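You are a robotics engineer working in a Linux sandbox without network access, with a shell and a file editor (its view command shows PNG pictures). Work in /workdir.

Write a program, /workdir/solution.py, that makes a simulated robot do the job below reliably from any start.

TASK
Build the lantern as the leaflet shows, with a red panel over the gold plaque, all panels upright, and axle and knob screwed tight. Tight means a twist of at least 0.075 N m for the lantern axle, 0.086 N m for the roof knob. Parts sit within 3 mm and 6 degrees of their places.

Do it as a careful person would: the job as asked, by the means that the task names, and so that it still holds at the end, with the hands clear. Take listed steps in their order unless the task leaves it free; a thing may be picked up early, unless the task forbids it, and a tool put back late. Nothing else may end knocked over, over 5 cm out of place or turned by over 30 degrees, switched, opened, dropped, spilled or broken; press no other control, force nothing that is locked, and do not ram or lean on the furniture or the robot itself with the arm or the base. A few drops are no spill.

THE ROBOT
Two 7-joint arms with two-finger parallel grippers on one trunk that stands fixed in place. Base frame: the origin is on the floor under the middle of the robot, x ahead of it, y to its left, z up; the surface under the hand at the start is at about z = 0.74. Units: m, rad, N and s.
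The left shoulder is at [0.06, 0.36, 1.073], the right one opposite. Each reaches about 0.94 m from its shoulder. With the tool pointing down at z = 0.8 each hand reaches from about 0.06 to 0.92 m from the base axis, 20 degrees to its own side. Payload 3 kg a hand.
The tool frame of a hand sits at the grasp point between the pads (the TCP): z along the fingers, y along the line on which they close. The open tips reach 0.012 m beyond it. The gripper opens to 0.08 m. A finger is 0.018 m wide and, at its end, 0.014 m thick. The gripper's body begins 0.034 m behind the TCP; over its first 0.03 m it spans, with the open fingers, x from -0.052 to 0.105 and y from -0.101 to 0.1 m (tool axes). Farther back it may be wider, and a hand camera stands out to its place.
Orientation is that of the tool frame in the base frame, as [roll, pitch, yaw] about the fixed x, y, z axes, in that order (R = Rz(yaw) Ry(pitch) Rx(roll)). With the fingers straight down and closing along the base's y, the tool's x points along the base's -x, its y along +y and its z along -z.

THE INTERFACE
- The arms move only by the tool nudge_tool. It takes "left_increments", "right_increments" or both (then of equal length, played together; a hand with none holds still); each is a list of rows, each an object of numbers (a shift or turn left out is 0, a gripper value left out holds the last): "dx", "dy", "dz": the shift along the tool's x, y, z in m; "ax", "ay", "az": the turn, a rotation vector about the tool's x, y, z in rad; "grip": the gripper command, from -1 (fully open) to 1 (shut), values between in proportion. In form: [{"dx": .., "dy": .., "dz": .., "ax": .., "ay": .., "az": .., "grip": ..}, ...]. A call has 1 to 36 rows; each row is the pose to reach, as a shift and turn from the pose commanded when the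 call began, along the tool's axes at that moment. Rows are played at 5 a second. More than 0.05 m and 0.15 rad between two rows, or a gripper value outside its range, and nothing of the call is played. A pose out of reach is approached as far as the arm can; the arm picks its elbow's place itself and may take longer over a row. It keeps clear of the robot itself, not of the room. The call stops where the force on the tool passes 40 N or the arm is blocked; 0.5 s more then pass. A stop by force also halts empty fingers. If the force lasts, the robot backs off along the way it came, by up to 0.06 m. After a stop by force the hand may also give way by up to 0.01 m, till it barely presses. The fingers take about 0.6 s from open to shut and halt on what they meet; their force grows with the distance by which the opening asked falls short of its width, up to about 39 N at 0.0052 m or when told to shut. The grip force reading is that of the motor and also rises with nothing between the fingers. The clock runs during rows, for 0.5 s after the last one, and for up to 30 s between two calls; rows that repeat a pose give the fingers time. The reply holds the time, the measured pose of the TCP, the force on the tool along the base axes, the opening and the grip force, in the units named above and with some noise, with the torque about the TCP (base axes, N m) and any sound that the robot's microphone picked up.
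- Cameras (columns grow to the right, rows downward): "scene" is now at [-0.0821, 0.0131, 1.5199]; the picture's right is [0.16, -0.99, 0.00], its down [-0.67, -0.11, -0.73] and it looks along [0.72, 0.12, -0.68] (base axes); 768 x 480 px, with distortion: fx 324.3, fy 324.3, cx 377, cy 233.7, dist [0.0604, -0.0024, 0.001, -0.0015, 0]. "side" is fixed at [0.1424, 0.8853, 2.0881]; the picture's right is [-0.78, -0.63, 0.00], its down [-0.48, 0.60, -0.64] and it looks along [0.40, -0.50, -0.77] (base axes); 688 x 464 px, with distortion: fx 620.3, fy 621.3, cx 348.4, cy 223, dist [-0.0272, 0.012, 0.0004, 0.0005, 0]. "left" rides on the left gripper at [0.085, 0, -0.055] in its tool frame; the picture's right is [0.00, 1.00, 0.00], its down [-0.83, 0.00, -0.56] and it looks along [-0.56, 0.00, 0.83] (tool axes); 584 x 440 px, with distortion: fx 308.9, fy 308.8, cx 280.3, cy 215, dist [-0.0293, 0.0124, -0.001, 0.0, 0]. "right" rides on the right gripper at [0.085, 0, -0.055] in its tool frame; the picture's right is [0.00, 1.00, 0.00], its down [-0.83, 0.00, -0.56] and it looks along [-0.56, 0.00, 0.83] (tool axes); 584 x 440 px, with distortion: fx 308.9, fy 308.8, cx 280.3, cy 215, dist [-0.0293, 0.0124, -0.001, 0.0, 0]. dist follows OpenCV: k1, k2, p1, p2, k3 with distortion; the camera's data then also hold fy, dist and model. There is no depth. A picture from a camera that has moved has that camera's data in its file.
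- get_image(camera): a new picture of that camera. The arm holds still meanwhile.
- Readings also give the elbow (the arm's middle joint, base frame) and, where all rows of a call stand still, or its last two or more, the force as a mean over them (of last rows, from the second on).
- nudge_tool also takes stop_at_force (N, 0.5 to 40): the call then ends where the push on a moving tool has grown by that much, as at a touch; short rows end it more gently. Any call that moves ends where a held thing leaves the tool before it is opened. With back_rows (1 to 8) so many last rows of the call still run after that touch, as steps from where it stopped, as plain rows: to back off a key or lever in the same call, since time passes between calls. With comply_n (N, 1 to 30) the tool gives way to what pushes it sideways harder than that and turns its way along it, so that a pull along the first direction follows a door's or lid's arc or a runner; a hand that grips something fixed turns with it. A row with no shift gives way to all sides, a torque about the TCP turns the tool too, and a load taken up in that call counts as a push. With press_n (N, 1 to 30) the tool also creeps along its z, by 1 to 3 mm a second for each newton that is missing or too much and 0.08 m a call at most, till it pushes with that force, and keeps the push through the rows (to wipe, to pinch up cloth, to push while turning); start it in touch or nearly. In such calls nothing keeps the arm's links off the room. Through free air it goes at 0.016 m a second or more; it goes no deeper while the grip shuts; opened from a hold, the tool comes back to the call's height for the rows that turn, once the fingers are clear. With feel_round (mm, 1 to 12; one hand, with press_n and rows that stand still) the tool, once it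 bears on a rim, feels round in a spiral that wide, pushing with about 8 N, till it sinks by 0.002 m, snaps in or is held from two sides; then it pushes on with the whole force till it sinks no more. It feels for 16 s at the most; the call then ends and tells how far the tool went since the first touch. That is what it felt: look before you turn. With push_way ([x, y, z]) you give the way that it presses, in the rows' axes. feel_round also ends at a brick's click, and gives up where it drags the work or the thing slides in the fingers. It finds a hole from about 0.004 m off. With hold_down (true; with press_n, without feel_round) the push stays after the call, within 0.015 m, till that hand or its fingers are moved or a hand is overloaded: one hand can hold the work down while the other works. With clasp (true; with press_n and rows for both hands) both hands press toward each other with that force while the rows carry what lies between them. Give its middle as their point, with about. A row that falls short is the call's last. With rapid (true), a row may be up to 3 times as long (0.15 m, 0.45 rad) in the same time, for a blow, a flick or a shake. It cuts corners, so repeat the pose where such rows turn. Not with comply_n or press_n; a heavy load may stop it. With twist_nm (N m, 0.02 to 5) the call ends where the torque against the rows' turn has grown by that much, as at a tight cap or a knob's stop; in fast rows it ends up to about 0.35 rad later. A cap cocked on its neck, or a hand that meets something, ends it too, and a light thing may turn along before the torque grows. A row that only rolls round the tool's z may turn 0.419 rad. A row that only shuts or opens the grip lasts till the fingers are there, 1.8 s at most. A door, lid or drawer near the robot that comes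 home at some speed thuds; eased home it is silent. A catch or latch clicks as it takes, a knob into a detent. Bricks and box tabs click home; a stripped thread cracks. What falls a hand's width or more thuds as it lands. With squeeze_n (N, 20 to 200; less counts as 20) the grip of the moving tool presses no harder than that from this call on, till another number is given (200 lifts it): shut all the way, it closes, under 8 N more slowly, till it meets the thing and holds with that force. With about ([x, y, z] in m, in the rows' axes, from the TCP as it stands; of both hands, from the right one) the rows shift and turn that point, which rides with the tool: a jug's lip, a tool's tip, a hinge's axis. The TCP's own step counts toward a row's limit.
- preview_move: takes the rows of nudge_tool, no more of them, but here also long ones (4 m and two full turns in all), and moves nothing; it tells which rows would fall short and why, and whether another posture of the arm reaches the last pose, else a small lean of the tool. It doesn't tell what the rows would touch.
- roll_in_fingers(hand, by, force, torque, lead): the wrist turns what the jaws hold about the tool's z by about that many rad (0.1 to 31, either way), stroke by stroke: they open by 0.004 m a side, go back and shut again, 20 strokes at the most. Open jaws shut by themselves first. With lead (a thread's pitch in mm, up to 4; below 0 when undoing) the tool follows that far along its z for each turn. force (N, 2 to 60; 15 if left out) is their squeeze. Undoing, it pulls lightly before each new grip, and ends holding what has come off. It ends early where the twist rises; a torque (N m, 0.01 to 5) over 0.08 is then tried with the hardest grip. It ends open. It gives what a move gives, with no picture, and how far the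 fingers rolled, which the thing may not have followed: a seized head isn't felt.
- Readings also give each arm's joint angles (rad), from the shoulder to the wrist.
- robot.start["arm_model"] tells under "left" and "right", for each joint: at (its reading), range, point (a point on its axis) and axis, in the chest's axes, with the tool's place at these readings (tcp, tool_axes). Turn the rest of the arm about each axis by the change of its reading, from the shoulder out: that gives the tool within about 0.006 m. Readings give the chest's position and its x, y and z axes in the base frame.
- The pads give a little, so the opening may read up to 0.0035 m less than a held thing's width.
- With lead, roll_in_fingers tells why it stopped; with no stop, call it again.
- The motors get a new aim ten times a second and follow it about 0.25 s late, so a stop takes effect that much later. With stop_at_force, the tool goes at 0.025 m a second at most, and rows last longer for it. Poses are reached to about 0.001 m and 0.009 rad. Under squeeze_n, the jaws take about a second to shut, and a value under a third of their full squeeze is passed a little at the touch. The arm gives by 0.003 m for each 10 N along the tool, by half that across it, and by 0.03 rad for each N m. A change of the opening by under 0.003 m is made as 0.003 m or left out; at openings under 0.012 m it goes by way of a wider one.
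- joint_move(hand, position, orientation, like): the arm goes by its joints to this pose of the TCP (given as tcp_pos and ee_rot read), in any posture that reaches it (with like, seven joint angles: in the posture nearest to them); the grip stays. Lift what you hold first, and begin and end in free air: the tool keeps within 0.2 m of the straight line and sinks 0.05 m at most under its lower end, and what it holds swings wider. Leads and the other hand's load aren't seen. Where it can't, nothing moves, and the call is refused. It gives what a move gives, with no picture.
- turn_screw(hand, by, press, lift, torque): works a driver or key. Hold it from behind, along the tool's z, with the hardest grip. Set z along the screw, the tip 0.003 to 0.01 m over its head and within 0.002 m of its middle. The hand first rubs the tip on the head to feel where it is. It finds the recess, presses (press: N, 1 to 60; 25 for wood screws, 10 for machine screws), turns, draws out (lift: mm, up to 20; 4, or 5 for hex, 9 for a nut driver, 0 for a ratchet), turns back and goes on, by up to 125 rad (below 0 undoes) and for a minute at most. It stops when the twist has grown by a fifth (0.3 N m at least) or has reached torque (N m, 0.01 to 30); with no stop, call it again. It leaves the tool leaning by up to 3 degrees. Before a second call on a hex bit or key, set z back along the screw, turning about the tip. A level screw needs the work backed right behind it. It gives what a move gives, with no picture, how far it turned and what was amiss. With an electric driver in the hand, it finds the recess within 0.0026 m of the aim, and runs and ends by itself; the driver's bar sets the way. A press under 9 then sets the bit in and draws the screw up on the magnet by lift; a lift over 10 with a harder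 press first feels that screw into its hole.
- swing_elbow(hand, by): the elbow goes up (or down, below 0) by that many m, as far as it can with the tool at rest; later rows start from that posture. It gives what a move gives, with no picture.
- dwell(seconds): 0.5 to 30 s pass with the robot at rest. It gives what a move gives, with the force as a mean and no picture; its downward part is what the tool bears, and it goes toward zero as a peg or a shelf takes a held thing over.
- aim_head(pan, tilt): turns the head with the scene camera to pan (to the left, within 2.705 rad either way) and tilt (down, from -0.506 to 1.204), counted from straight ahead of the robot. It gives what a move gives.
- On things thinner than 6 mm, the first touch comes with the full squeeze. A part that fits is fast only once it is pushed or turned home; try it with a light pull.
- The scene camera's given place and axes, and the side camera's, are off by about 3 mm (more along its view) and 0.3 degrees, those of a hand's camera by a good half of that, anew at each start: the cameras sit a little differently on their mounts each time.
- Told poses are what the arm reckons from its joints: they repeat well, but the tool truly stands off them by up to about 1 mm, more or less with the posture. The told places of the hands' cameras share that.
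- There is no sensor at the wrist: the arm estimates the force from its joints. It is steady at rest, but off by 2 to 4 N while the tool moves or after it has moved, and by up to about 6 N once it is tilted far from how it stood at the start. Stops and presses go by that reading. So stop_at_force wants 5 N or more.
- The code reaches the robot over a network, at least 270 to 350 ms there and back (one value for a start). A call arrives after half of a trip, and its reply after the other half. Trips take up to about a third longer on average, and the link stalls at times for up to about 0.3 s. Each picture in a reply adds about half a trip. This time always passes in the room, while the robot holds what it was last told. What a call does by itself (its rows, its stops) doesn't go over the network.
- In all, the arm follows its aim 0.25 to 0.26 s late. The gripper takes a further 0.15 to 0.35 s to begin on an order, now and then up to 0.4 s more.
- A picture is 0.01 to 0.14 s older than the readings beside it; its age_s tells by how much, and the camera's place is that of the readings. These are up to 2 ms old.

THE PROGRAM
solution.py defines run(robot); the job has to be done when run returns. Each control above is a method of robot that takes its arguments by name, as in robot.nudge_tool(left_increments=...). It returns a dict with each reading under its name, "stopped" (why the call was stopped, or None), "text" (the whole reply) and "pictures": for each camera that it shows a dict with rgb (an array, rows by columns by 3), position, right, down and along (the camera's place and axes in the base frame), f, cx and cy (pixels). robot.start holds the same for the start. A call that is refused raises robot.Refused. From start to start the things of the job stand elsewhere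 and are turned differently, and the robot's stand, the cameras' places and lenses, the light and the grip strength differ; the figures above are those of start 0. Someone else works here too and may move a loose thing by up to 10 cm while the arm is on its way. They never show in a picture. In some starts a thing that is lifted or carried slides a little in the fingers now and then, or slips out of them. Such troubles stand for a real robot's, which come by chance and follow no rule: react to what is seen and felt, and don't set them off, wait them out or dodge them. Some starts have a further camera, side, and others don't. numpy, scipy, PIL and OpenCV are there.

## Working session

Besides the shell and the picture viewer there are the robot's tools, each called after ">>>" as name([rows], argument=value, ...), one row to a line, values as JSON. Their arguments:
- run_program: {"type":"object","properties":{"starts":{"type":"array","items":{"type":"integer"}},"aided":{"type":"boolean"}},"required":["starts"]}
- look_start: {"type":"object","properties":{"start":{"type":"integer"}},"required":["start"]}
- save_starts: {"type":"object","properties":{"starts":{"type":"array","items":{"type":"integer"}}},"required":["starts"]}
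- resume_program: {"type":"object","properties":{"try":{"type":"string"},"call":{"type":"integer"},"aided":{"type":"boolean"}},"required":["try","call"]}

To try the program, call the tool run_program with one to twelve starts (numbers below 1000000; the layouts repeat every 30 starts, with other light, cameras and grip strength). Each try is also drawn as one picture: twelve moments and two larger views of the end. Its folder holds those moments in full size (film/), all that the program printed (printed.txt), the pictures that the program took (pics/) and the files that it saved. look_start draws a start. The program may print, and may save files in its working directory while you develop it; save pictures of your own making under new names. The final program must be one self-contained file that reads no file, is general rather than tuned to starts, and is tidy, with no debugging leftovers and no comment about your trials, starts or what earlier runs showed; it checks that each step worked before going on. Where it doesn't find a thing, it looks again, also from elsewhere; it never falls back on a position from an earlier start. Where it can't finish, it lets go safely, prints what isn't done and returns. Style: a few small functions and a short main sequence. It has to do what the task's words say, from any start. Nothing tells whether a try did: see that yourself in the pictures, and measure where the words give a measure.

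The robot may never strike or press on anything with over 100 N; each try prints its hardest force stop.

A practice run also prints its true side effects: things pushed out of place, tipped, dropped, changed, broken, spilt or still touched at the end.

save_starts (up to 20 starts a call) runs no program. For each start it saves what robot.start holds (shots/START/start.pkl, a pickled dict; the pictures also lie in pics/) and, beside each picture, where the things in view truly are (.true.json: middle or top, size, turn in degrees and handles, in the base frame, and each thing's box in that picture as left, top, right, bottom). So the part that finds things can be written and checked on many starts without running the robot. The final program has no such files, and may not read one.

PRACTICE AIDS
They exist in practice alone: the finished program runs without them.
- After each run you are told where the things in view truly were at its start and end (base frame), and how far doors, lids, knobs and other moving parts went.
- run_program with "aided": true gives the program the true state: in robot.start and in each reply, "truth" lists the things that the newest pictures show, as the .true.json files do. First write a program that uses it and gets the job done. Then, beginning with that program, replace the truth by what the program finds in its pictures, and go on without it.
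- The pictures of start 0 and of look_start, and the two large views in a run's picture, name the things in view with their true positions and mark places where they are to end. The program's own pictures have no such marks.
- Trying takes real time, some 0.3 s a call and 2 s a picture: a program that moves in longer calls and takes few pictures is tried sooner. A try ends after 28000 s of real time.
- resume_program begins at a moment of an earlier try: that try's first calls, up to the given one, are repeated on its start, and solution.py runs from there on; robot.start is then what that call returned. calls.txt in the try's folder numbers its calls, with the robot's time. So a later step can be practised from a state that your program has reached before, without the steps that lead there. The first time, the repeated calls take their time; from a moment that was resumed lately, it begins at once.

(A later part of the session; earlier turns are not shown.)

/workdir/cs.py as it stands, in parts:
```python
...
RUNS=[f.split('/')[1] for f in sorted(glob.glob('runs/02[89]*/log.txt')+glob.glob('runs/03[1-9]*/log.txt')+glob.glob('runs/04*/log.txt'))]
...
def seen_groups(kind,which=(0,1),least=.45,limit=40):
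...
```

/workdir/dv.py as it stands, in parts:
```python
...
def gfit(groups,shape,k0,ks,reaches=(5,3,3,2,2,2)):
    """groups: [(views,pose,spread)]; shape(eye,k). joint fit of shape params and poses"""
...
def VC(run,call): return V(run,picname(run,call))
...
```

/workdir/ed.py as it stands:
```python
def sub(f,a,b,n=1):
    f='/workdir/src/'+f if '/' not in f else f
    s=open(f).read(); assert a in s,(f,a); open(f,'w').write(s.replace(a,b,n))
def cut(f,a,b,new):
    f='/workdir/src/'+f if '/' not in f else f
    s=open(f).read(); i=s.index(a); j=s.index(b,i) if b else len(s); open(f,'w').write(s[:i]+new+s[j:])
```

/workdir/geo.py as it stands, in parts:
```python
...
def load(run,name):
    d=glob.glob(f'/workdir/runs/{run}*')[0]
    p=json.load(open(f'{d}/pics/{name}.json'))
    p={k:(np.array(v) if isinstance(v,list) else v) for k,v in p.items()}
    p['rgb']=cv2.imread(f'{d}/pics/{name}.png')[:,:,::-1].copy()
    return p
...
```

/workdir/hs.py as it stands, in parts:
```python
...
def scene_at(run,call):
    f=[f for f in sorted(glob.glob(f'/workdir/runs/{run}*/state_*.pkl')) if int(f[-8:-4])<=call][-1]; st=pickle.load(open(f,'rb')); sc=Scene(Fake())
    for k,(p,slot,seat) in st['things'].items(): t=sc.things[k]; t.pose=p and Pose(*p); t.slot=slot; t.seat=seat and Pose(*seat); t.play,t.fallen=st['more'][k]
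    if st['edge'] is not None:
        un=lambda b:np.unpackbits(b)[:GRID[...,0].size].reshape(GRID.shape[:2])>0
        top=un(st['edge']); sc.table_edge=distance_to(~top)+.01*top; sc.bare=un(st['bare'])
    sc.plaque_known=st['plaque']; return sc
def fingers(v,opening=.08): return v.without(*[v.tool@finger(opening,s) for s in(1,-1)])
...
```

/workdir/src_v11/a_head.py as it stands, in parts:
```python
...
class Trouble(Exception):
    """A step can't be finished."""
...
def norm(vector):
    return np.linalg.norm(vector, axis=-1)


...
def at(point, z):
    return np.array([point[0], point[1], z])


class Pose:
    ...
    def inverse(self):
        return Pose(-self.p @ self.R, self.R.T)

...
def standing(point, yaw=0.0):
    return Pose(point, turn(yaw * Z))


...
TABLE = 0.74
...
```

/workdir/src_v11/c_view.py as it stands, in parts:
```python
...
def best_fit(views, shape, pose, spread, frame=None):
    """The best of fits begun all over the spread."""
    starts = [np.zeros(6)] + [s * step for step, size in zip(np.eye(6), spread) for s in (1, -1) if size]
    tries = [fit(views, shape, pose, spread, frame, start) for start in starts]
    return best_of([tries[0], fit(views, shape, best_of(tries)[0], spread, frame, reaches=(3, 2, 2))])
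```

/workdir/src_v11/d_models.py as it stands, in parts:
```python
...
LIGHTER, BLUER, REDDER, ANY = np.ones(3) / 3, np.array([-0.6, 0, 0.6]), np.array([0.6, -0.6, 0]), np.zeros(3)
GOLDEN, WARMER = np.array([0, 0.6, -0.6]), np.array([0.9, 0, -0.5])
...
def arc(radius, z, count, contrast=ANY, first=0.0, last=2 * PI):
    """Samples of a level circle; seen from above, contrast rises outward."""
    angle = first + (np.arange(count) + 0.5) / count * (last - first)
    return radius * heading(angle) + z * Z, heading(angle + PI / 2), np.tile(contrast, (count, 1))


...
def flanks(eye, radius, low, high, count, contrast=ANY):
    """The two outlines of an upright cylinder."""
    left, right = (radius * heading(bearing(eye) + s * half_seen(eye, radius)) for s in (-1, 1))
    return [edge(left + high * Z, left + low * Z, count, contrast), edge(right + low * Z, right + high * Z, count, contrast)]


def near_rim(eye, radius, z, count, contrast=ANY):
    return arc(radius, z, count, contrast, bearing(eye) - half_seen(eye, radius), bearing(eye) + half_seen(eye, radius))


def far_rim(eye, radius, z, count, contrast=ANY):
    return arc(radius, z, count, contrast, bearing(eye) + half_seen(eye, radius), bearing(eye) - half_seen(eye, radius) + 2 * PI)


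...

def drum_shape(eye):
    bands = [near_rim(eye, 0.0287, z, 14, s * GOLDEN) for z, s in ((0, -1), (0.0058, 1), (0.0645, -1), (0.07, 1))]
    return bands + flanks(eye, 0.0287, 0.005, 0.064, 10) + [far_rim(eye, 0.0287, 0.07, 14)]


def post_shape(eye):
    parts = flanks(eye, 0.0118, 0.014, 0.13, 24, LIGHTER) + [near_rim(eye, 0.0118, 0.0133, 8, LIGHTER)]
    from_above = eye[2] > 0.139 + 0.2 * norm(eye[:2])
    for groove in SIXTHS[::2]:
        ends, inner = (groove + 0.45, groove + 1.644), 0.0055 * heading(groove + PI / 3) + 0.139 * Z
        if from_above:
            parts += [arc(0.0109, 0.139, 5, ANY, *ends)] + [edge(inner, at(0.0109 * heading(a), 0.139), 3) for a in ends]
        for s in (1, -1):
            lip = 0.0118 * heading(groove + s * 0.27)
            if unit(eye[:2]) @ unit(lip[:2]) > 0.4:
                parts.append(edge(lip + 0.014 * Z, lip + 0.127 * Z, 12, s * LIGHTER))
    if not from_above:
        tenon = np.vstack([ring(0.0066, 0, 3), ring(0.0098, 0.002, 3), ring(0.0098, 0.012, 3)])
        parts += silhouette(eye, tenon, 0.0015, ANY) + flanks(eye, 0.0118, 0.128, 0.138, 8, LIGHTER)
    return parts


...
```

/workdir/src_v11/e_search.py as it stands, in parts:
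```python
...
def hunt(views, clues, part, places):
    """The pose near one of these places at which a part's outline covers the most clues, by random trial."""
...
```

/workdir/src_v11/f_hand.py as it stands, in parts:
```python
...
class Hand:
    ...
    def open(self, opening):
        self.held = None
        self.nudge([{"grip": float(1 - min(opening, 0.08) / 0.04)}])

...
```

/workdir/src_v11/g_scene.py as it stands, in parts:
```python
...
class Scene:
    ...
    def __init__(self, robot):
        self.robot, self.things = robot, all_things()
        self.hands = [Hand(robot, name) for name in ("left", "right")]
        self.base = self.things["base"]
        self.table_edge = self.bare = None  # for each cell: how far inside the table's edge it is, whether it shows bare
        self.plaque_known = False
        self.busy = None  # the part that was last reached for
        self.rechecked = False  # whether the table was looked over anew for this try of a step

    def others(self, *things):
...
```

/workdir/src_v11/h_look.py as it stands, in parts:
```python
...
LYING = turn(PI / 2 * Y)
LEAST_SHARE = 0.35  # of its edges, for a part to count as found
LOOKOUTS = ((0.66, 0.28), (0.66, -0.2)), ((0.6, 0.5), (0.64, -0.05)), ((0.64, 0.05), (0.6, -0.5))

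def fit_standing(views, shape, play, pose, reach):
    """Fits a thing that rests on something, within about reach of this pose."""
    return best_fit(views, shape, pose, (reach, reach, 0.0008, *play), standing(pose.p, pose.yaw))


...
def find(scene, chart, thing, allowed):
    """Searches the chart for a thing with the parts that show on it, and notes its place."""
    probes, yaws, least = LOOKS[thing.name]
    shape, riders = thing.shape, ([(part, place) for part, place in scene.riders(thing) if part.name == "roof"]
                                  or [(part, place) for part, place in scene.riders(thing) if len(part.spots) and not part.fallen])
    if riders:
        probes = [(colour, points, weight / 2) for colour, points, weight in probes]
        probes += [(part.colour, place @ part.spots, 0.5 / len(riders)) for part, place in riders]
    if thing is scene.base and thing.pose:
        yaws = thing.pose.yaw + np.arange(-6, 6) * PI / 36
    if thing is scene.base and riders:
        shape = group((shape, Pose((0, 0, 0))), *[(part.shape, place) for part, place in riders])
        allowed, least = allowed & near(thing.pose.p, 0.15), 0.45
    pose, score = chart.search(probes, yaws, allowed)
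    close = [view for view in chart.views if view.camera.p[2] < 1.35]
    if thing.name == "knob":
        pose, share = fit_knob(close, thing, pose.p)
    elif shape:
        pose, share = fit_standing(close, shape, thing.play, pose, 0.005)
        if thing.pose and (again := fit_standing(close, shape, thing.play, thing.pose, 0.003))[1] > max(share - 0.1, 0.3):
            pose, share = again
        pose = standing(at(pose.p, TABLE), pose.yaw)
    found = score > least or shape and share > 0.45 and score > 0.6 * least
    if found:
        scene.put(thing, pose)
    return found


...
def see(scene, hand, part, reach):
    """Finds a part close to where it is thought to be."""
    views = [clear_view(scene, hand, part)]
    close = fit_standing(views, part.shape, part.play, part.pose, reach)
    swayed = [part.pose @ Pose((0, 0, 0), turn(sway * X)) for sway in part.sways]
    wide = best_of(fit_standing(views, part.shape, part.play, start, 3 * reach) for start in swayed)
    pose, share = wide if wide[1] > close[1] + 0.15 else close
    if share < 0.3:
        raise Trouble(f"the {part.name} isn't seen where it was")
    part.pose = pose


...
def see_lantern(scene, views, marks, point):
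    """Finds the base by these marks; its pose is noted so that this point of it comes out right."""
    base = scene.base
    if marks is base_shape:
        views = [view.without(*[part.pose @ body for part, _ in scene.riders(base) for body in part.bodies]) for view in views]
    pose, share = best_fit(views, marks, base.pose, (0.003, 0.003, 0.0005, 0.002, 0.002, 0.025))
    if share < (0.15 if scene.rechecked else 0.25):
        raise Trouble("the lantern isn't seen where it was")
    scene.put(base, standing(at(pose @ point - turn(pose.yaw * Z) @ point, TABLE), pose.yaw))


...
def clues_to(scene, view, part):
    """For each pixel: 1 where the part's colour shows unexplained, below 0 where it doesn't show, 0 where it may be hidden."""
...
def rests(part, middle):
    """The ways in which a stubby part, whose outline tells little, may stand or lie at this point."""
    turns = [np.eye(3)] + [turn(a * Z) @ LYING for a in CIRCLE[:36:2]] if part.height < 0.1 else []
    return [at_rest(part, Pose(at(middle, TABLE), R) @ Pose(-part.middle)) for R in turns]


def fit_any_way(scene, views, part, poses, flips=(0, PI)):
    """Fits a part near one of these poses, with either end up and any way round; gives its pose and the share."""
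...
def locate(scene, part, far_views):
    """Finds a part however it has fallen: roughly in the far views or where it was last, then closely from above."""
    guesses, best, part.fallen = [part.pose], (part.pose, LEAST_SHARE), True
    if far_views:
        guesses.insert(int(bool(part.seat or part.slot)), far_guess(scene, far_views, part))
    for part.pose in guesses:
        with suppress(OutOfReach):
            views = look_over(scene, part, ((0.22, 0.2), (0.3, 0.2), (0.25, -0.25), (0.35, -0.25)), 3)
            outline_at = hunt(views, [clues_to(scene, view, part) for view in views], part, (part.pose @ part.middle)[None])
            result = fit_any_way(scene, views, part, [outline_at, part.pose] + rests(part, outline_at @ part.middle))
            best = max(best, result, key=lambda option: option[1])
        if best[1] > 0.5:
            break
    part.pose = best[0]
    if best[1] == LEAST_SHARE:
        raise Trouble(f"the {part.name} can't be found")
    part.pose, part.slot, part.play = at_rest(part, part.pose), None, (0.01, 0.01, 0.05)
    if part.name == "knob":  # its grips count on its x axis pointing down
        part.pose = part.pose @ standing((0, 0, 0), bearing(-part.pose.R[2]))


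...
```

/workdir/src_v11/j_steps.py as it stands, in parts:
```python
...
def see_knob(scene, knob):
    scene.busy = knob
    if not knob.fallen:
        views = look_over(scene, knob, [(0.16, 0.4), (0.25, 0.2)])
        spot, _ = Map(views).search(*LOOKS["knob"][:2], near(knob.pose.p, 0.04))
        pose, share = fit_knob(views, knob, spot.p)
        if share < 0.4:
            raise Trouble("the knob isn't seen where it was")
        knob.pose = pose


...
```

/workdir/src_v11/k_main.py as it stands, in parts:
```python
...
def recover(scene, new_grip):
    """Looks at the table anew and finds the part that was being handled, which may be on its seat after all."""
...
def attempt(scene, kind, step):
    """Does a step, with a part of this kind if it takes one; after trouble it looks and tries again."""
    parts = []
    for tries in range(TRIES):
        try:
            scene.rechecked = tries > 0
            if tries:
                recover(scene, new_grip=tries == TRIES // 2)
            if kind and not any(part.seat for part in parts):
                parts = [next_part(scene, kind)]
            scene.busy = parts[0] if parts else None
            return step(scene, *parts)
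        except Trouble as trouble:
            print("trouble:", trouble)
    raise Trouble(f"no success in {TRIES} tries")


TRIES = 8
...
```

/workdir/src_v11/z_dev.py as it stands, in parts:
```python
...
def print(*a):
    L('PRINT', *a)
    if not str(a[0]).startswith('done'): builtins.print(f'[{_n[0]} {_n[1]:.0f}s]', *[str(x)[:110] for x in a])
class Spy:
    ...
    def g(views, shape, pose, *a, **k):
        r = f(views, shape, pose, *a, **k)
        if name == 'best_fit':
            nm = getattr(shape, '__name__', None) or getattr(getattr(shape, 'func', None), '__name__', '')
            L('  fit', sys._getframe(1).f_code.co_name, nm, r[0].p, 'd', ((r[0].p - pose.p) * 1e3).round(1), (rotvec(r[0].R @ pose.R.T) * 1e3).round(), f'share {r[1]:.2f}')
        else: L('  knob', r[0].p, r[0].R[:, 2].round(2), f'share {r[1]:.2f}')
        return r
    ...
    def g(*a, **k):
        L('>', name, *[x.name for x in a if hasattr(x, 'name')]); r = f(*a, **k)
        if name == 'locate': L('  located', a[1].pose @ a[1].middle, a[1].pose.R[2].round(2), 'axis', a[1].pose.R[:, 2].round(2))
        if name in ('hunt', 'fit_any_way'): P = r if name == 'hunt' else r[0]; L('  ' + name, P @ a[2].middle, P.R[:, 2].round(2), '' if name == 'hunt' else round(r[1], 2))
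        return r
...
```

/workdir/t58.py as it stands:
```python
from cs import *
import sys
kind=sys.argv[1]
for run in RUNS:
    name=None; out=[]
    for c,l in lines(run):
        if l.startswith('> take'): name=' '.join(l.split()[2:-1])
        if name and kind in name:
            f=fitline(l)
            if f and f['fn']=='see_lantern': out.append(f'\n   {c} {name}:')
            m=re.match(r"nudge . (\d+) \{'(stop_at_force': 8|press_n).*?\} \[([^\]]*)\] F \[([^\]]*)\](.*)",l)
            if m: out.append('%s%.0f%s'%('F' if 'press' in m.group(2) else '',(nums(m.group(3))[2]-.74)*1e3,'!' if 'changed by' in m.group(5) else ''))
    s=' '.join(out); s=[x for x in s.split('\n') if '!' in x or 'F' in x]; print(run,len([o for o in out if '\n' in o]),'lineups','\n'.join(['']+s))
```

View /workdir/tmp/a.png

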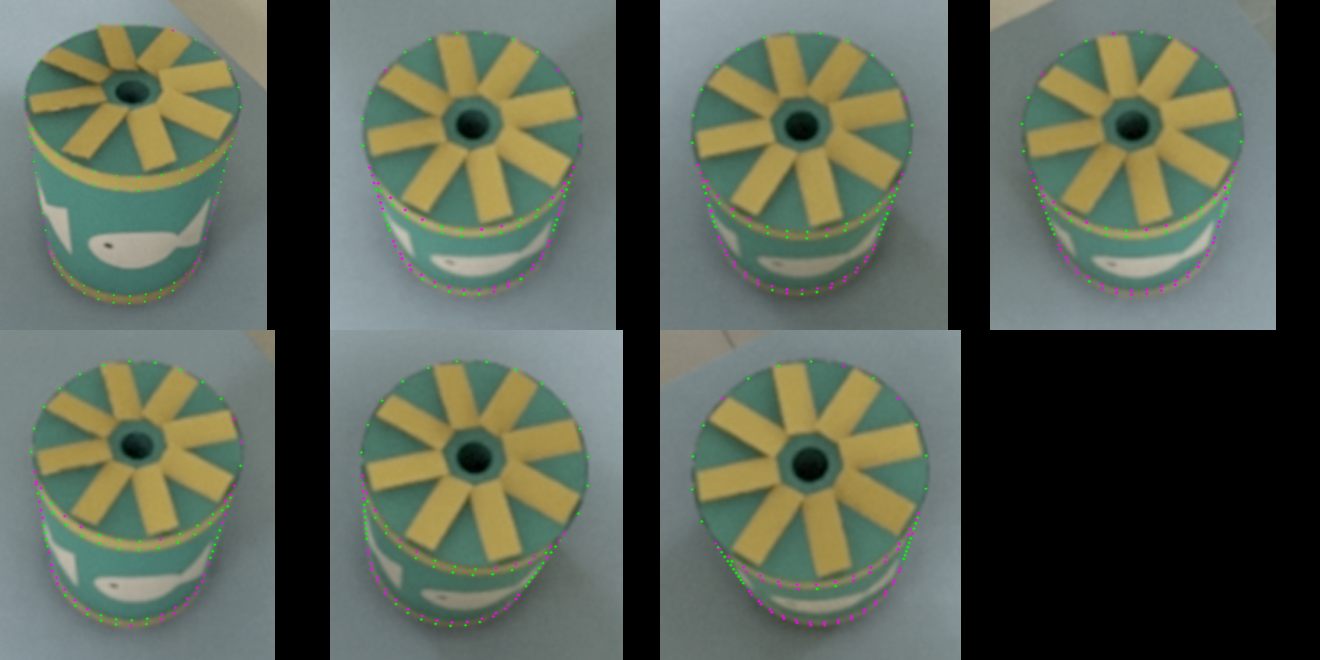

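```bash
cd /workdir; W=190 ./l 035_start220 143 176 '.' | grep -v "pic " | cut -c1-190
```

```text
[143 466s] nudge l 1 [.6608 -.0802 .9231] F [-.1 2.8 -.3] o .0235 39.8 q [.4 .8 .4 1.3 -.3 1.1 0]
[144 466s] fit see_held post [.6607 -.0801 .7964] d [.1 0 0] [0 0 3] share .77
[144 466s] fit see_lantern base [.6332 .0005 .74] d [.2 .1 0] [0 0 1] share .67
[145 468s] nudge l 1 [.6607 -.0812 .8931] F [.7 3.1 .2] o .0235 40.7 q [.4 .8 .3 1.3 -.3 1.1 .1]
[146 469s] nudge l 2 [.6615 -.0811 .8925] F [-.6 3.4 -2.4] o .0235 40.1 q [.4 .9 .3 1.3 -.3 1.1 .1]
[147 471s] nudge l 2 [.6619 -.0821 .8926] F [-1.2 4.5 -1.9] o .0235 39.9 q [.4 .9 .3 1.3 -.3 1.1 .1]
[148 472s] nudge l 2 [.6606 -.0816 .8924] F [-1.5 2.5 -1.0] o .0235 39.6 q [.4 .9 .3 1.3 -.3 1.1 .1]
[149 473s] nudge l 2 [.6615 -.0814 .8926] F [-.9 3.6 -1.0] o .0235 39.6 q [.4 .9 .3 1.3 -.3 1.1 .1]
[150 475s] nudge l 5 {sf: 8} [.6618 -.0813 .8912] F [-1.4 4.1 -1.0] o .0235 39.9 q [.4 .9 .3 1.3 -.3 1.1 .1] TOUCH3
[151 476s] nudge l 5 {sf: 8} [.6619 -.0814 .8912] F [-2.4 4.2 -1.2] o .0235 40.2 q [.4 .9 .3 1.3 -.3 1.1 .1] TOUCH3
[152 478s] nudge l 4 [.6618 -.0815 .9238] F [.0 2.6 -3.6] o .0235 39.7 q [.4 .8 .3 1.3 -.3 1.1 0]
[153 478s] fit see_held post [.6616 -.081 .7972] d [.1 -.1 0] [0 0 5] share .78
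[153 478s] fit see_lantern base [.6331 .0003 .7401] d [-.1 -.1 .1] [0 0 0] share .74
[154 480s] nudge l 1 [.6605 -.0807 .8927] F [.3 2.6 -.9] o .0235 40.1 q [.4 .8 .3 1.3 -.3 1 0]
[155 482s] nudge l 5 {sf: 8} [.6611 -.081 .8913] F [-.4 3.6 .7] o .0235 39.7 q [.4 .8 .3 1.3 -.3 1 0] TOUCH3
[156 483s] nudge l 5 {sf: 8} [.6615 -.081 .8913] F [.2 4.3 -.1] o .0235 39.9 q [.4 .8 .3 1.3 -.3 1 0] TOUCH3
[157 490s] nudge l 1 {press_n: 10 feel_round: 4} [.6575 -.0823 .877] F [-1.1 3.2 -.1] o .0235 40.3 q [.4 .9 .3 1.3 -.3 1 .1] stopped in row 1 (left hand): it sank and bears again or is held 
[158 492s] nudge l 1 [.6575 -.0823 .877] F [-1.0 3.3 -.4] o .0395 .1 q [.4 .9 .3 1.3 -.3 1 .1]
[159 493s] nudge l 2 [.6576 -.0825 .9469] F [-.6 3.0 -.7] o .0395 .0 q [.4 .8 .3 1.3 -.3 1.1 0]
[160 493s] fit height_over_seat post [.6583 -.082 .749] d [-2.5 -1.4 -1] [1 -3 11] share .57
[160 493s] fit height_over_seat post [.6582 -.0819 .7535] d [-2.6 -1.4 -4.5] [1 -3 11] share .44
[160 493s] fit height_over_seat post [.6589 -.0825 .7677] d [-1.9 -1.9 1.7] [2 -2 11] share .44
[160 493s] fit height_over_seat post [.6589 -.0825 .7767] d [-1.9 -1.9 1.7] [2 -2 10] share .41
[160 493s] fit height_over_seat post [.66 -.0813 .7845] d [-.7 -.7 .5] [1 -1 0] share .34
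[160 493s] PRINT done: post in socket 3
[160 493s] plan post 4 left [0 0 .127] .0235 twists .56 .85 stretch .488 .669 cost .4 .4 lean .00 [.717 -.0162 .75] .0s
[160 493s] > take post 4 left
[161 498s] nudge l 16 [.635 .3339 .9332] F [-1.4 3.8 .3] o .0425 .1 q [0 .3 0 2.1 0 .8 .6]
[162 498s] fit st post [.634 .3333 .7482] d [-.8 .7 .2] [-1 -1 20] share .86
[162 498s] fit st post [.634 .3333 .7482] d [-.8 .7 .2] [-1 -1 20] share .86
[163 502s] nudge l 2 {sf: 10} [.6336 .3325 .8748] F [1.3 4.0 .8] o .0425 .1 q [0 .4 0 2.1 0 .6 .6]
[164 502s] fit st post [.6333 .3332 .7485] d [-.7 0 .3] [0 0 -4] share .87
[164 502s] fit st post [.6332 .3332 .7485] d [-.8 -.1 .4] [0 0 -4] share .87
[165 505s] nudge l 1 {squeeze_n: 200} [.6336 .3326 .8749] F [1.1 4.1 1.0] o .0236 39.6 q [0 .4 0 2.1 0 .6 .6]
[166 512s] nudge l 32 [.7171 -.0158 .9239] F [-1.0 4.3 -.7] o .0236 39.9 q [.4 .8 .1 1.2 -.1 1.1 .9]
[167 512s] fit see_held post [.7167 -.0159 .7981] d [-.3 .3 0] [1 0 0] share .87
[167 512s] fit see_lantern base [.6317 .0009 .7401] d [-1.5 .5 .1] [0 0 -17] share .72
[168 514s] nudge l 1 [.7147 -.0183 .8915] F [-.7 4.5 -2.2] o .0236 40.3 q [.4 .9 .1 1.2 -.1 1.1 .9]
[169 515s] nudge l 2 [.716 -.0179 .8922] F [-1.0 3.6 -.6] o .0236 39.8 q [.4 .9 .1 1.2 -.1 1.1 .9]
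[170 517s] nudge l 5 {sf: 8} [.7158 -.0183 .891] F [.8 4.1 .9] o .0235 39.6 q [.4 .9 .1 1.2 -.1 1.1 .9] TOUCH3
[171 518s] nudge l 5 {sf: 8} [.7158 -.0183 .891] F [1.3 3.8 -.2] o .0235 39.6 q [.4 .9 .1 1.2 -.1 1.1 .9] TOUCH3
[172 520s] nudge l 4 [.7157 -.0174 .9229] F [-.5 3.5 -1.9] o .0235 39.9 q [.4 .8 .1 1.2 -.1 1.1 .9]
[173 520s] fit see_held post [.7154 -.0167 .7972] d [-.1 0 .1] [0 0 3] share .88
[173 520s] fit see_lantern base [.6317 .0007 .7401] d [0 -.2 .1] [0 0 -1] share .71
[174 522s] nudge l 1 [.7151 -.0181 .8916] F [.2 2.8 -2.1] o .0235 39.9 q [.4 .9 .1 1.2 -.1 1.1 .9]
[175 524s] nudge l 2 [.7162 -.0181 .8915] F [.1 3.1 -1.9] o .0235 40.4 q [.4 .9 .1 1.2 -.1 1.1 .9]
[176 525s] nudge l 5 {sf: 8} [.7155 -.0186 .8768] F [.0 2.6 3.1] o .0235 40.1 q [.4 .9 .1 1.2 -.1 1 .9]
```

```bash
cd /workdir && W=190 ./l 035_start220 314 341 '.' | grep -v "pic " | cut -c1-190;  W=190 ./l 035_start220 374 393 '.' | grep -v "pic " | cut -c1-190; python - <<'E'
from cs import *
for run in RUNS[-12:]:
    f=sorted(glob.glob(f'runs/{run}/state_*.pkl'))[0]; print(run,(np.array(pickle.load(open(f,'rb'))['err'])*1e3).round(2).tolist())
E
```

```text
[314 832s] nudge r 14 [.5747 .0495 .9749] F [2.2 -1.5 3.4] o .05 .0 q [.7 .4 0 1.7 0 1 -1.7]
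[315 832s] fit height_over_seat seated_panel [.5752 .0493 .7649] d [0 -.6 1.9] [0 0 -5] share 1.00
[315 832s] fit height_over_seat seated_panel [.5751 .0492 .765] d [-.1 -.7 -6] [0 0 -5] share 1.00
[315 832s] fit height_over_seat seated_panel [.5776 .0519 .7737] d [2.4 1.9 -5.3] [-1 1 -4] share .74
[315 832s] fit height_over_seat seated_panel [.5744 .0482 .7837] d [-.8 -1.8 -4.3] [1 0 1] share .54
[315 832s] fit height_over_seat seated_panel [.5759 .0493 .797] d [.7 -.6 0] [0 0 -3] share .19
[315 832s] PRINT done: yellow panel on side 6
[315 832s] plan roof left [0 0 .052] .029 twists -2.28 -.95 stretch .678 .636 cost 1.1 1.7 lean .35 [.6303 .0005 .8795] .1s
[316 839s] nudge r 23 [.4226 -.5011 1.1212] F [1.8 -1.1 2.2] o .05 .1 q [0 -.6 -.3 2.5 -.2 1.2 -.2]
[317 843s] nudge l 17 [.631 .0005 .9895] F [-1.6 2.1 -.2] o .0495 .1 q [.4 .6 .4 1.4 -.5 1.4 -.7]
[318 843s] fit see_lantern <lambda> [.6301 -.0017 .7394] d [-.2 -2.2 -.6] [0 1 -12] share .44
[318 843s] > take roof left
[319 848s] nudge l 14 [.8619 .3224 .8412] F [-.9 2.4 .1] o .0465 .1 q [-.1 1 .3 1.2 -.7 .8 -1.9]
[320 848s] fit st roof [.8562 .3241 .7407] d [-3.3 .3 .7] [-1 2 10] share .93
[320 848s] fit st roof [.8562 .3241 .7407] d [-3.3 .3 .7] [-1 2 10] share .93
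[321 852s] nudge l 2 {sf: 10} [.8561 .3253 .7927] F [-.6 6.1 1.0] o .0465 .1 q [-.1 1.1 .3 1.1 -.7 .8 -1.8]
[322 852s] fit st roof [.8564 .324 .7409] d [.3 -.1 .2] [-1 0 0] share .92
[322 852s] fit st roof [.8564 .324 .7409] d [.3 -.1 .2] [-1 0 0] share .92
[323 855s] nudge l 1 {squeeze_n: 200} [.856 .3254 .7924] F [-1.0 6.0 1.1] o .0287 39.9 q [-.1 1.1 .3 1.1 -.7 .8 -1.8]
[324 863s] nudge l 35 [.627 .0154 1.0307] F [.3 3.2 -1.3] o .0276 39.4 q [.3 .7 .3 1.2 -.2 1.7 .1]
[325 865s] nudge l 3 [.6311 -.0019 1.0161] F [.1 4.1 -2.3] o .0276 40.0 q [.4 .7 .3 1.1 -.2 1.7 .2]
[326 865s] fit see_held roof [.6298 -.0014 .9645] d [-1.4 .8 0] [-1 -3 -143] share .78
[327 867s] nudge l 2 [.6317 -.0026 1.0051] F [-1.4 4.6 -2.9] o .0276 39.4 q [.4 .7 .3 1.1 -.1 1.6 .3]
[328 870s] nudge l 22 {sf: 8} [.6319 -.002 .9746] F [-1.7 2.6 -.8] o .0276 39.2 q [.4 .8 .3 1.2 -.1 1.6 .3] TOUCH12
[329 872s] nudge l 13 {sf: 8} [.6321 -.002 .9746] F [-2.0 2.3 -.1] o .0276 39.7 q [.4 .8 .3 1.2 -.1 1.6 .3] TOUCH3
[330 873s] nudge l 5 [.6317 -.002 1.0162] F [-1.8 3.2 -2.1] o .0276 40.1 q [.4 .7 .3 1.1 -.1 1.7 .3]
[331 873s] fit see_held roof [.6302 -.0016 .9643] d [0 0 0] [0 0 0] share .77
[332 876s] nudge l 1 [.6316 -.0027 1.0058] F [-2.9 5.3 -3.4] o .0276 40.4 q [.4 .7 .3 1.1 -.1 1.6 .3]
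[333 877s] nudge l 2 [.632 -.0024 1.0052] F [.2 2.5 -3.1] o .0276 40.1 q [.4 .7 .3 1.1 -.1 1.6 .3]
[334 880s] nudge l 22 {sf: 8} [.6319 -.0022 .9746] F [1.1 3.0 .2] o .0276 39.9 q [.4 .8 .3 1.2 -.1 1.6 .3] TOUCH12
[335 882s] nudge l 13 {sf: 8} [.6321 -.0022 .9746] F [.2 3.3 .5] o .0276 40.2 q [.4 .8 .3 1.2 -.1 1.6 .3] TOUCH3
[336 887s] nudge l 1 {press_n: 10 feel_round: 4} [.6334 -.0001 .9487] F [-3.5 2.8 -1.3] o .0276 39.9 q [.4 .8 .3 1.2 -.1 1.5 .3] stopped in row 1 (left hand): it sank and bears again or is h
[337 889s] nudge l 6 {sf: 8} [.6333 -.0002 .9487] F [-2.7 3.8 .0] o .0276 40.2 q [.4 .8 .3 1.2 -.1 1.5 .3] TOUCH3
[338 894s] nudge l 1 {press_n: 10 feel_round: 4} [.6323 -.002 .9323] F [-1.7 4.9 -1.4] o .0276 39.8 q [.4 .8 .3 1.2 -.1 1.5 .3] stopped in row 1 (left hand): it sank and bears again or is he
[339 895s] nudge l 1 [.6323 -.002 .9324] F [-1.0 4.8 -.8] o .0445 .0 q [.4 .8 .3 1.2 -.1 1.5 .3]
[340 896s] nudge l 2 [.6322 -.0016 1.0022] F [-.4 3.4 -2.1] o .0445 .1 q [.4 .7 .3 1.1 -.1 1.6 .3]
[341 896s] fit height_over_seat roof [.6313 -.0018 .8804] d [1.1 -.2 .9] [-3 -4 1] share .88
[341 896s] fit height_over_seat roof [.6313 -.0018 .8805] d [1.1 -.2 -7] [-3 -4 1] share .88
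[341 896s] fit height_over_seat roof [.6313 -.0018 .8806] d [1.1 -.2 -14.9] [-3 -4 1] share .88
[341 896s] fit height_over_seat roof [.6274 -.0003 .8939] d [-2.9 1.4 -10.6] [-10 -23 2] share .49
[341 896s] fit height_over_seat roof [.6304 -.0004 .9125] d [.2 1.3 -1] [-14 1 3] share .15
[341 896s] PRINT done: roof
[341 896s] > lay_down left
[341 896s] > lay_down right
[374 985s] nudge l 35 [.6315 .1808 .926] F [-.6 3.0 -2.3] o .0245 39.9 q [0 .3 .3 2 -.1 .8 .2]
[375 988s] nudge l 15 [.63 -.0013 .9916] F [.0 2.7 -1.9] o .0245 40.0 q [.2 .5 .4 1.6 -.2 1.1 .2]
[376 988s] fit see_held knob [.6301 -.0013 .9751] d [0 0 .1] [0 0 0] share .61
[376 988s] fit see_lantern <lambda> [.6314 -.002 .7412] d [1.1 -.3 1.2] [-1 0 1] share .84
[377 991s] nudge l 1 [.6311 -.0022 .9696] F [.0 2.7 -1.1] o .0245 39.9 q [.2 .5 .4 1.6 -.2 1 .2]
[378 992s] nudge l 2 [.6315 -.0018 .9697] F [-.7 3.9 .5] o .0245 39.5 q [.2 .5 .4 1.6 -.2 1 .2]
[379 994s] nudge l 4 {sf: 8} [.6314 -.0017 .9639] F [-1.6 4.6 -1.1] o .0245 39.7 q [.2 .5 .4 1.7 -.2 1 .2] TOUCH4
[380 995s] nudge l 2 {sf: 8} [.6317 -.0019 .9641] F [-.8 2.8 .7] o .0244 40.0 q [.2 .5 .4 1.7 -.2 1 .2] TOUCH2
[381 997s] nudge l 3 [.6317 -.0015 .99] F [1.1 5.1 -2.4] o .0244 39.9 q [.2 .5 .4 1.6 -.2 1.1 .2]
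[382 997s] fit see_held knob [.6315 -.0012 .9747] d [-.3 .4 .6] [0 1 0] share .62
[382 997s] fit see_lantern <lambda> [.6315 -.0017 .7414] d [.2 0 1.4] [0 0 0] share .87
[383 999s] nudge l 1 [.6316 -.002 .9692] F [.4 2.2 -2.3] o .0244 40.2 q [.2 .5 .4 1.6 -.2 1 .2]
[384 1000s] nudge l 2 [.6319 -.0022 .969] F [-.9 4.5 -1.0] o .0244 40.0 q [.2 .5 .4 1.6 -.2 1 .2]
[385 1002s] nudge l 4 {sf: 8} [.6318 -.0021 .9641] F [-2.1 2.7 .8] o .0244 39.9 q [.2 .5 .4 1.6 -.2 1 .2] TOUCH4
[386 1003s] nudge l 3 {sf: 8} [.6318 -.0021 .9636] F [-2.2 4.4 1.5] o .0244 39.9 q [.2 .5 .4 1.6 -.2 1 .2] TOUCH3
[387 1007s] nudge l 1 {press_n: 10 feel_round: 4} [.6321 -.0033 .9584] F [-2.2 4.6 1.5] o .0243 39.7 q [.2 .5 .4 1.7 -.2 1 .2] stopped in row 1 (left hand): it sank and bears again or is hel
[388 1008s] nudge l 1 [.632 -.0032 .9583] F [-1.9 4.4 1.1] o .0413 .1 q [.2 .5 .4 1.7 -.2 1 .2]
[389 1010s] nudge l 2 [.6317 -.0033 1.0292] F [1.6 4.0 -2.1] o .0413 .0 q [.2 .5 .4 1.6 -.2 1.1 .2]
[389 1010s] > screw knob
[390 1012s] nudge l 5 [.6314 -.001 .9908] F [.1 4.3 -1.1] o .0503 .0 q [.2 .5 .4 1.6 -.2 1.1 .2]
[392 1016s] nudge l 14 [.6316 -.0026 .9911] F [-.6 2.6 -.2] o .0503 .0 q [.1 .6 .6 1.6 -.4 1.1 -1.3]
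[393 1016s] fit height_over_seat knob [.6318 -.0029 .9432] d [.3 -1.2 9.2] [0 0 0] share .53
[393 1016s] fit height_over_seat knob [.6316 -.003 .9434] d [.1 -1.4 1.4] [0 0 0] share .70
[393 1016s] fit height_over_seat knob [.6317 -.0029 .9436] d [.2 -1.2 -6.4] [0 0 -1] share .69
[393 1016s] fit height_over_seat knob [.6313 -.0026 .9575] d [-.2 -1 -1.5] [0 0 0] share .19
[393 1016s] fit height_over_seat knob [.6296 -.0019 .9645] d [-2 -.3 -3.5] [0 0 0] share .15
032_start139 [[0.49, -0.77, 1.92], [-1.5, -0.82, 3.62]]
032_start150 [[1.74, -0.96, -1.95], [1.95, -2.69, 5.61]]
032_start152 [[0.12, -1.42, -0.96], [0.88, -0.87, -1.1]]
032_start162 [[0.22, -0.64, 1.52], [0.06, 2.18, -2.26]]
033_start183 [[1.44, 0.06, 2.6], [-2.49, -2.77, 4.45]]
033_start185 [[1.12, 1.48, 0.49], [-1.81, -0.39, 5.15]]
033_start189 [[0.28, 0.64, 1.19], [1.0, -1.4, -2.87]]
033_start194 [[0.63, 1.06, -0.95], [-0.28, 1.8, 0.88]]
035_start216 [[0.51, -0.63, -3.6], [0.96, 2.29, 1.05]]
035_start220 [[1.14, 1.03, 1.59], [-0.6, 1.56, 1.6]]
035_start221 [[1.26, 0.6, -1.15], [-0.84, 0.58, 1.9]]
035_start225 [[-0.21, -0.84, -3.46], [-0.38, 1.03, -0.35]]
```

```bash
cd /workdir && cat > t79.py <<'E'
from cs import *
G=[g[:3] for g in seen_groups('drum',limit=24)]
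run='035_start221'
G+=[([fingers(VC(run,c)) for c in cc],standing((.5875,-.6335,TABLE)),(.002,.002,.0004,.003,.003,0)) for cc in((114,116,119),(121,123,125))]
def sh(eye,k):
    steep=norm(eye[:2])<0.45*eye[2]
    bands=[near_rim(eye,0.0287,z,14,s*GOLDEN) for z,s in(((0,0),(0.07,0)) if steep else ((0,-1),(0.0058,1),(0.0645,-1),(0.07,1)))]
    return bands+flanks(eye,0.0287,0.005,0.064,10)+[far_rim(eye,0.0287,0.07,14),arc(k[0],k[1],12,LIGHTER)]
k,P=gfit(G,sh,[.0045,.073],[.001,.002])
for (vs,_,sp),p in zip(G,P):
    e=p.inverse()@vs[0].camera.p; print(round(norm(e[:2])/e[2],2),'old %.2f new %.2f'%(best_fit(vs,drum_shape,p,sp)[1],best_fit(vs,lambda e:sh(e,k),p,sp)[1]))
E
timeout 400 python t79.py; python t58.py post 2>&1 | tail -14
```

```text
k [0.0047 0.0728] sd mm [0.1358 0.1467] share 0.66
0.48 old 0.58 new 0.53
0.73 old 0.80 new 0.73
0.49 old 0.76 new 0.69
0.74 old 0.80 new 0.73
0.49 old 0.75 new 0.67
0.74 old 0.84 new 0.76
0.5 old 0.68 new 0.61
0.73 old 0.80 new 0.72
0.5 old 0.70 new 0.64
0.73 old 0.76 new 0.68
0.5 old 0.66 new 0.61
0.73 old 0.79 new 0.70
0.51 old 0.59 new 0.54
0.76 old 0.80 new 0.73
0.5 old 0.68 new 0.62
0.76 old 0.78 new 0.71
0.49 old 0.73 new 0.66
0.71 old 0.79 new 0.71
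0.47 old 0.75 new 0.68
0.72 old 0.84 new 0.75
0.5 old 0.71 new 0.65
0.72 old 0.84 new 0.77
0.47 old 0.69 new 0.62
0.71 old 0.82 new 0.76
0.5 old 0.65 new 0.60
0.73 old 0.74 new 0.66
0.35 old 0.35 new 0.60
0.45 old 0.38 new 0.61
   207 post 6: 150! 150! F150 
   213 post 6: 150! 150! F150 
   221 post 6: 149! 149! F149 
   229 post 6: 149! 149! F149 
035_start216 6 lineups 
   234 post 4: 148! 137
035_start220 9 lineups 
   144 post 3: 151! 151! 
   153 post 3: 151! 151! F137 
   167 post 4: 151! 151! 
035_start221 0 lineups 
035_start225 6 lineups 
   156 post 4: 151! 137 
   170 post 5: 147! 137 
```

```bash
cd /workdir && python - <<'E'
from ed import *
cut('d_models.py','def drum_shape','def post_shape','''def drum_shape(eye):
    steep = norm(eye[:2]) < 0.55 * eye[2]  # the gold bands then are too thin to show
    rims = ((0, 0), (0.07, 0)) if steep else ((0, -1), (0.0058, 1), (0.0645, -1), (0.07, 1))
    return [near_rim(eye, 0.0287, z, 14, s * GOLDEN) for z, s in rims] + flanks(eye, 0.0287, 0.005, 0.064, 10) + [far_rim(eye, 0.0287, 0.07, 14)]


''')
sub('g_scene.py','''        self.rechecked = False  # whether the table was looked over anew for this try of a step
''','''        self.tries = 0  # that have failed at this step

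    def bar(self, least):
        """How well a thing has to match; less is asked where looking anew has shown nothing better."""
        return least * 0.8 ** np.clip(self.tries - 1, 0, 3)
''')
sub('k_main.py','''    for tries in range(TRIES):
        try:
            scene.rechecked = tries > 0
            if tries:
                recover(scene, new_grip=tries == TRIES // 2)''','''    for scene.tries in range(TRIES):
        try:
            if scene.tries:
                recover(scene, new_grip=scene.tries == TRIES // 2)''')
sub('h_look.py','share < (0.15 if scene.rechecked else 0.25)','share < scene.bar(0.25)')
sub('h_look.py','''    if share < 0.3:
        raise Trouble(f"the {part.name} isn't seen where''','''    if share < scene.bar(0.3):
        raise Trouble(f"the {part.name} isn't seen where''')
sub('h_look.py','''LEAST_SHARE = 0.35  # of its edges, for a part to count as found
''','')
sub('h_look.py','(part.pose, LEAST_SHARE), True','(part.pose, scene.bar(0.35)), True')
sub('h_look.py','if best[1] == LEAST_SHARE:','if best[1] == scene.bar(0.35):')
sub('j_steps.py','if share < 0.4:','if share < scene.bar(0.4):')
sub('h_look.py','''        if thing.pose and (again := fit_standing(close, shape, thing.play, thing.pose, 0.003))[1] > max(share - 0.1, 0.3):
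            pose, share = again
        pose = standing(at(pose.p, TABLE), pose.yaw)
    found = score > least or shape and share > 0.45 and score > 0.6 * least
''','''        if thing.pose and (again := fit_standing(close, shape, thing.play, thing.pose, 0.003))[1] > max(share - 0.1, 0.3):
            pose, share = again
        pose = standing(at(pose.p, TABLE), pose.yaw)
    if shape and share < 0.15 and thing.pose and norm(pose.p - thing.pose.p) < 0.04:  # its colours alone give only a rough place
        pose = thing.pose
    found = score > scene.bar(least) or shape and share > 0.45 and score > 0.6 * least
''')
E
grep -n "rechecked\|LEAST_SHARE" src/*.py; cat > t80.py <<'E'
from cs import *
run='035_start221'; sc=scene_at(run,100); drum=sc.things['drum']; drum.pose=standing((.572,-.614,TABLE))
views=[fingers(VC(run,c)) for c in(114,116,119)]
o=hunt(views,[clues_to(sc,v,drum) for v in views],drum,(drum.pose@drum.middle)[None])
P,s=fit_any_way(sc,views,drum,[o,drum.pose]+rests(drum,o@drum.middle)); print(P.p,P.R[2],s)
E
python t80.py; timeout 300 python t59.py drum; timeout 200 python t72.py 2>&1 | tail -6
```

```text
[ 0.5892 -0.6332  0.7397] [0.0226 0.0001 0.9997] 0.6491078041160087
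drum 39 above [0.55 0.7  0.84] between [0.63 0.73 0.79] held [0.48 0.55 0.69]
   |d| x [0.19 0.43 1.92] y [0.15 0.36 0.84]  held grip [-0.81 -0.12  0.8 ] foot [-0.55 -0.13] sd [0.47 0.17]
      start76 drum 8 [0.84 0.84 0.8  0.8 ] d [-0.2  0.2  0.4] [14.    0.49  0.58  0.57 -1.53  0.04  1.02 -1.07  0.01]
      start120 drum 8 [0.55 0.55 0.81 0.8 ] d [1.9 0.8 0.2] [14.    0.67  0.69  0.67 -0.73 -0.22  0.9  -0.7  -0.22]
      start120 drum 96 [0.91 0.91 0.79 0.79] d [-0.3  0.3  0.7] [102.     0.62   0.78   0.8   -1.78   0.09   2.33  -0.4    0.12]
      start98 drum 8 [0.71 0.57 0.73 0.72] d [ 0.4 -0.3 -0.6] [14.    0.58  0.68  0.62 -1.99 -0.08  3.04 -0.95 -0.02]
      start150 drum 206 [0.83 0.83 0.78 0.78] d [-0.1  0.1  0.5] [212.     0.7    0.81   0.75  -1.42   0.05   0.33  -1.11   0.06]
      start162 drum 8 [0.87 0.5  0.78 0.78] d [ 0.2 -0.1  0.3] [13.    0.55  0.68  0.64 -1.35 -0.19  1.57 -0.82 -0.2 ]
      start189 drum 136 [0.87 0.87 0.83 0.83] d [-0.3 -0.   0.1] [141.     0.09   0.63   0.15  -1.66  -0.03  13.48  -0.36  -0.03]
      start216 drum 146 [0.87 0.87 0.82 0.82] d [-0.1  0.5  0.2] [151.     0.64   0.73   0.67  -1.54   0.01   3.33  -0.1   -0.02]
      start220 drum 8 [0.82 0.82 0.82 0.82] d [0.1 0.3 0. ] [13.    0.39  0.48  0.39 -3.03 -0.19  4.88 -0.81 -0.22]
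      start220 drum 93 [0.66 0.57 0.62 0.63] d [-0.1 -0.4  0.3] [98.    0.37  0.59  0.39 -4.14 -0.15  4.21 -2.28 -0.17]
      start221 drum 8 [0.71 0.71 0.74 0.74] d [ 0.   0.  -0.1] [14.    0.47  0.57  0.49 -0.98 -0.12  1.12 -0.34 -0.21]
start189 base  0.9/0.94 roof  0.0/0.75 bloc  1.8/0.74 comb  2.2/0.60 drum  0.8/0.74 lamp  0.8/0.83 knob  3.0/0.94/0.0 plaque 0.003
start194 base  0.2/0.91 roof  0.5/0.79 bloc  1.0/0.82 comb  0.9/0.65 drum  1.2/0.53 lamp  0.3/0.85 knob  4.4/0.79/0.1 plaque -0.002
start216 base  0.7/0.86 roof  0.5/0.51 bloc  0.4/0.68 comb  0.5/0.50 drum  0.5/0.54 lamp  0.8/0.74 knob  0.5/0.94/0.0 plaque -0.003
start220 base  0.7/0.56 roof  0.9/0.73 bloc  0.8/0.78 comb  0.5/0.49 drum  2.5/0.52 lamp  0.8/0.54 knob  0.7/0.93/0.0 plaque 0.0
start221 base  1.0/0.82 roof  1.1/0.59 bloc  0.6/0.67 comb  0.8/0.58 drum  0.8/0.58 lamp  0.8/0.79 knob  0.8/0.89/0.0 plaque -0.0
start225 base  0.6/0.92 roof  0.4/0.76 bloc  0.4/0.74 comb  1.0/0.67 drum  0.8/0.71 lamp  0.6/0.84 knob  0.7/0.83/0.1 plaque -0.002
```

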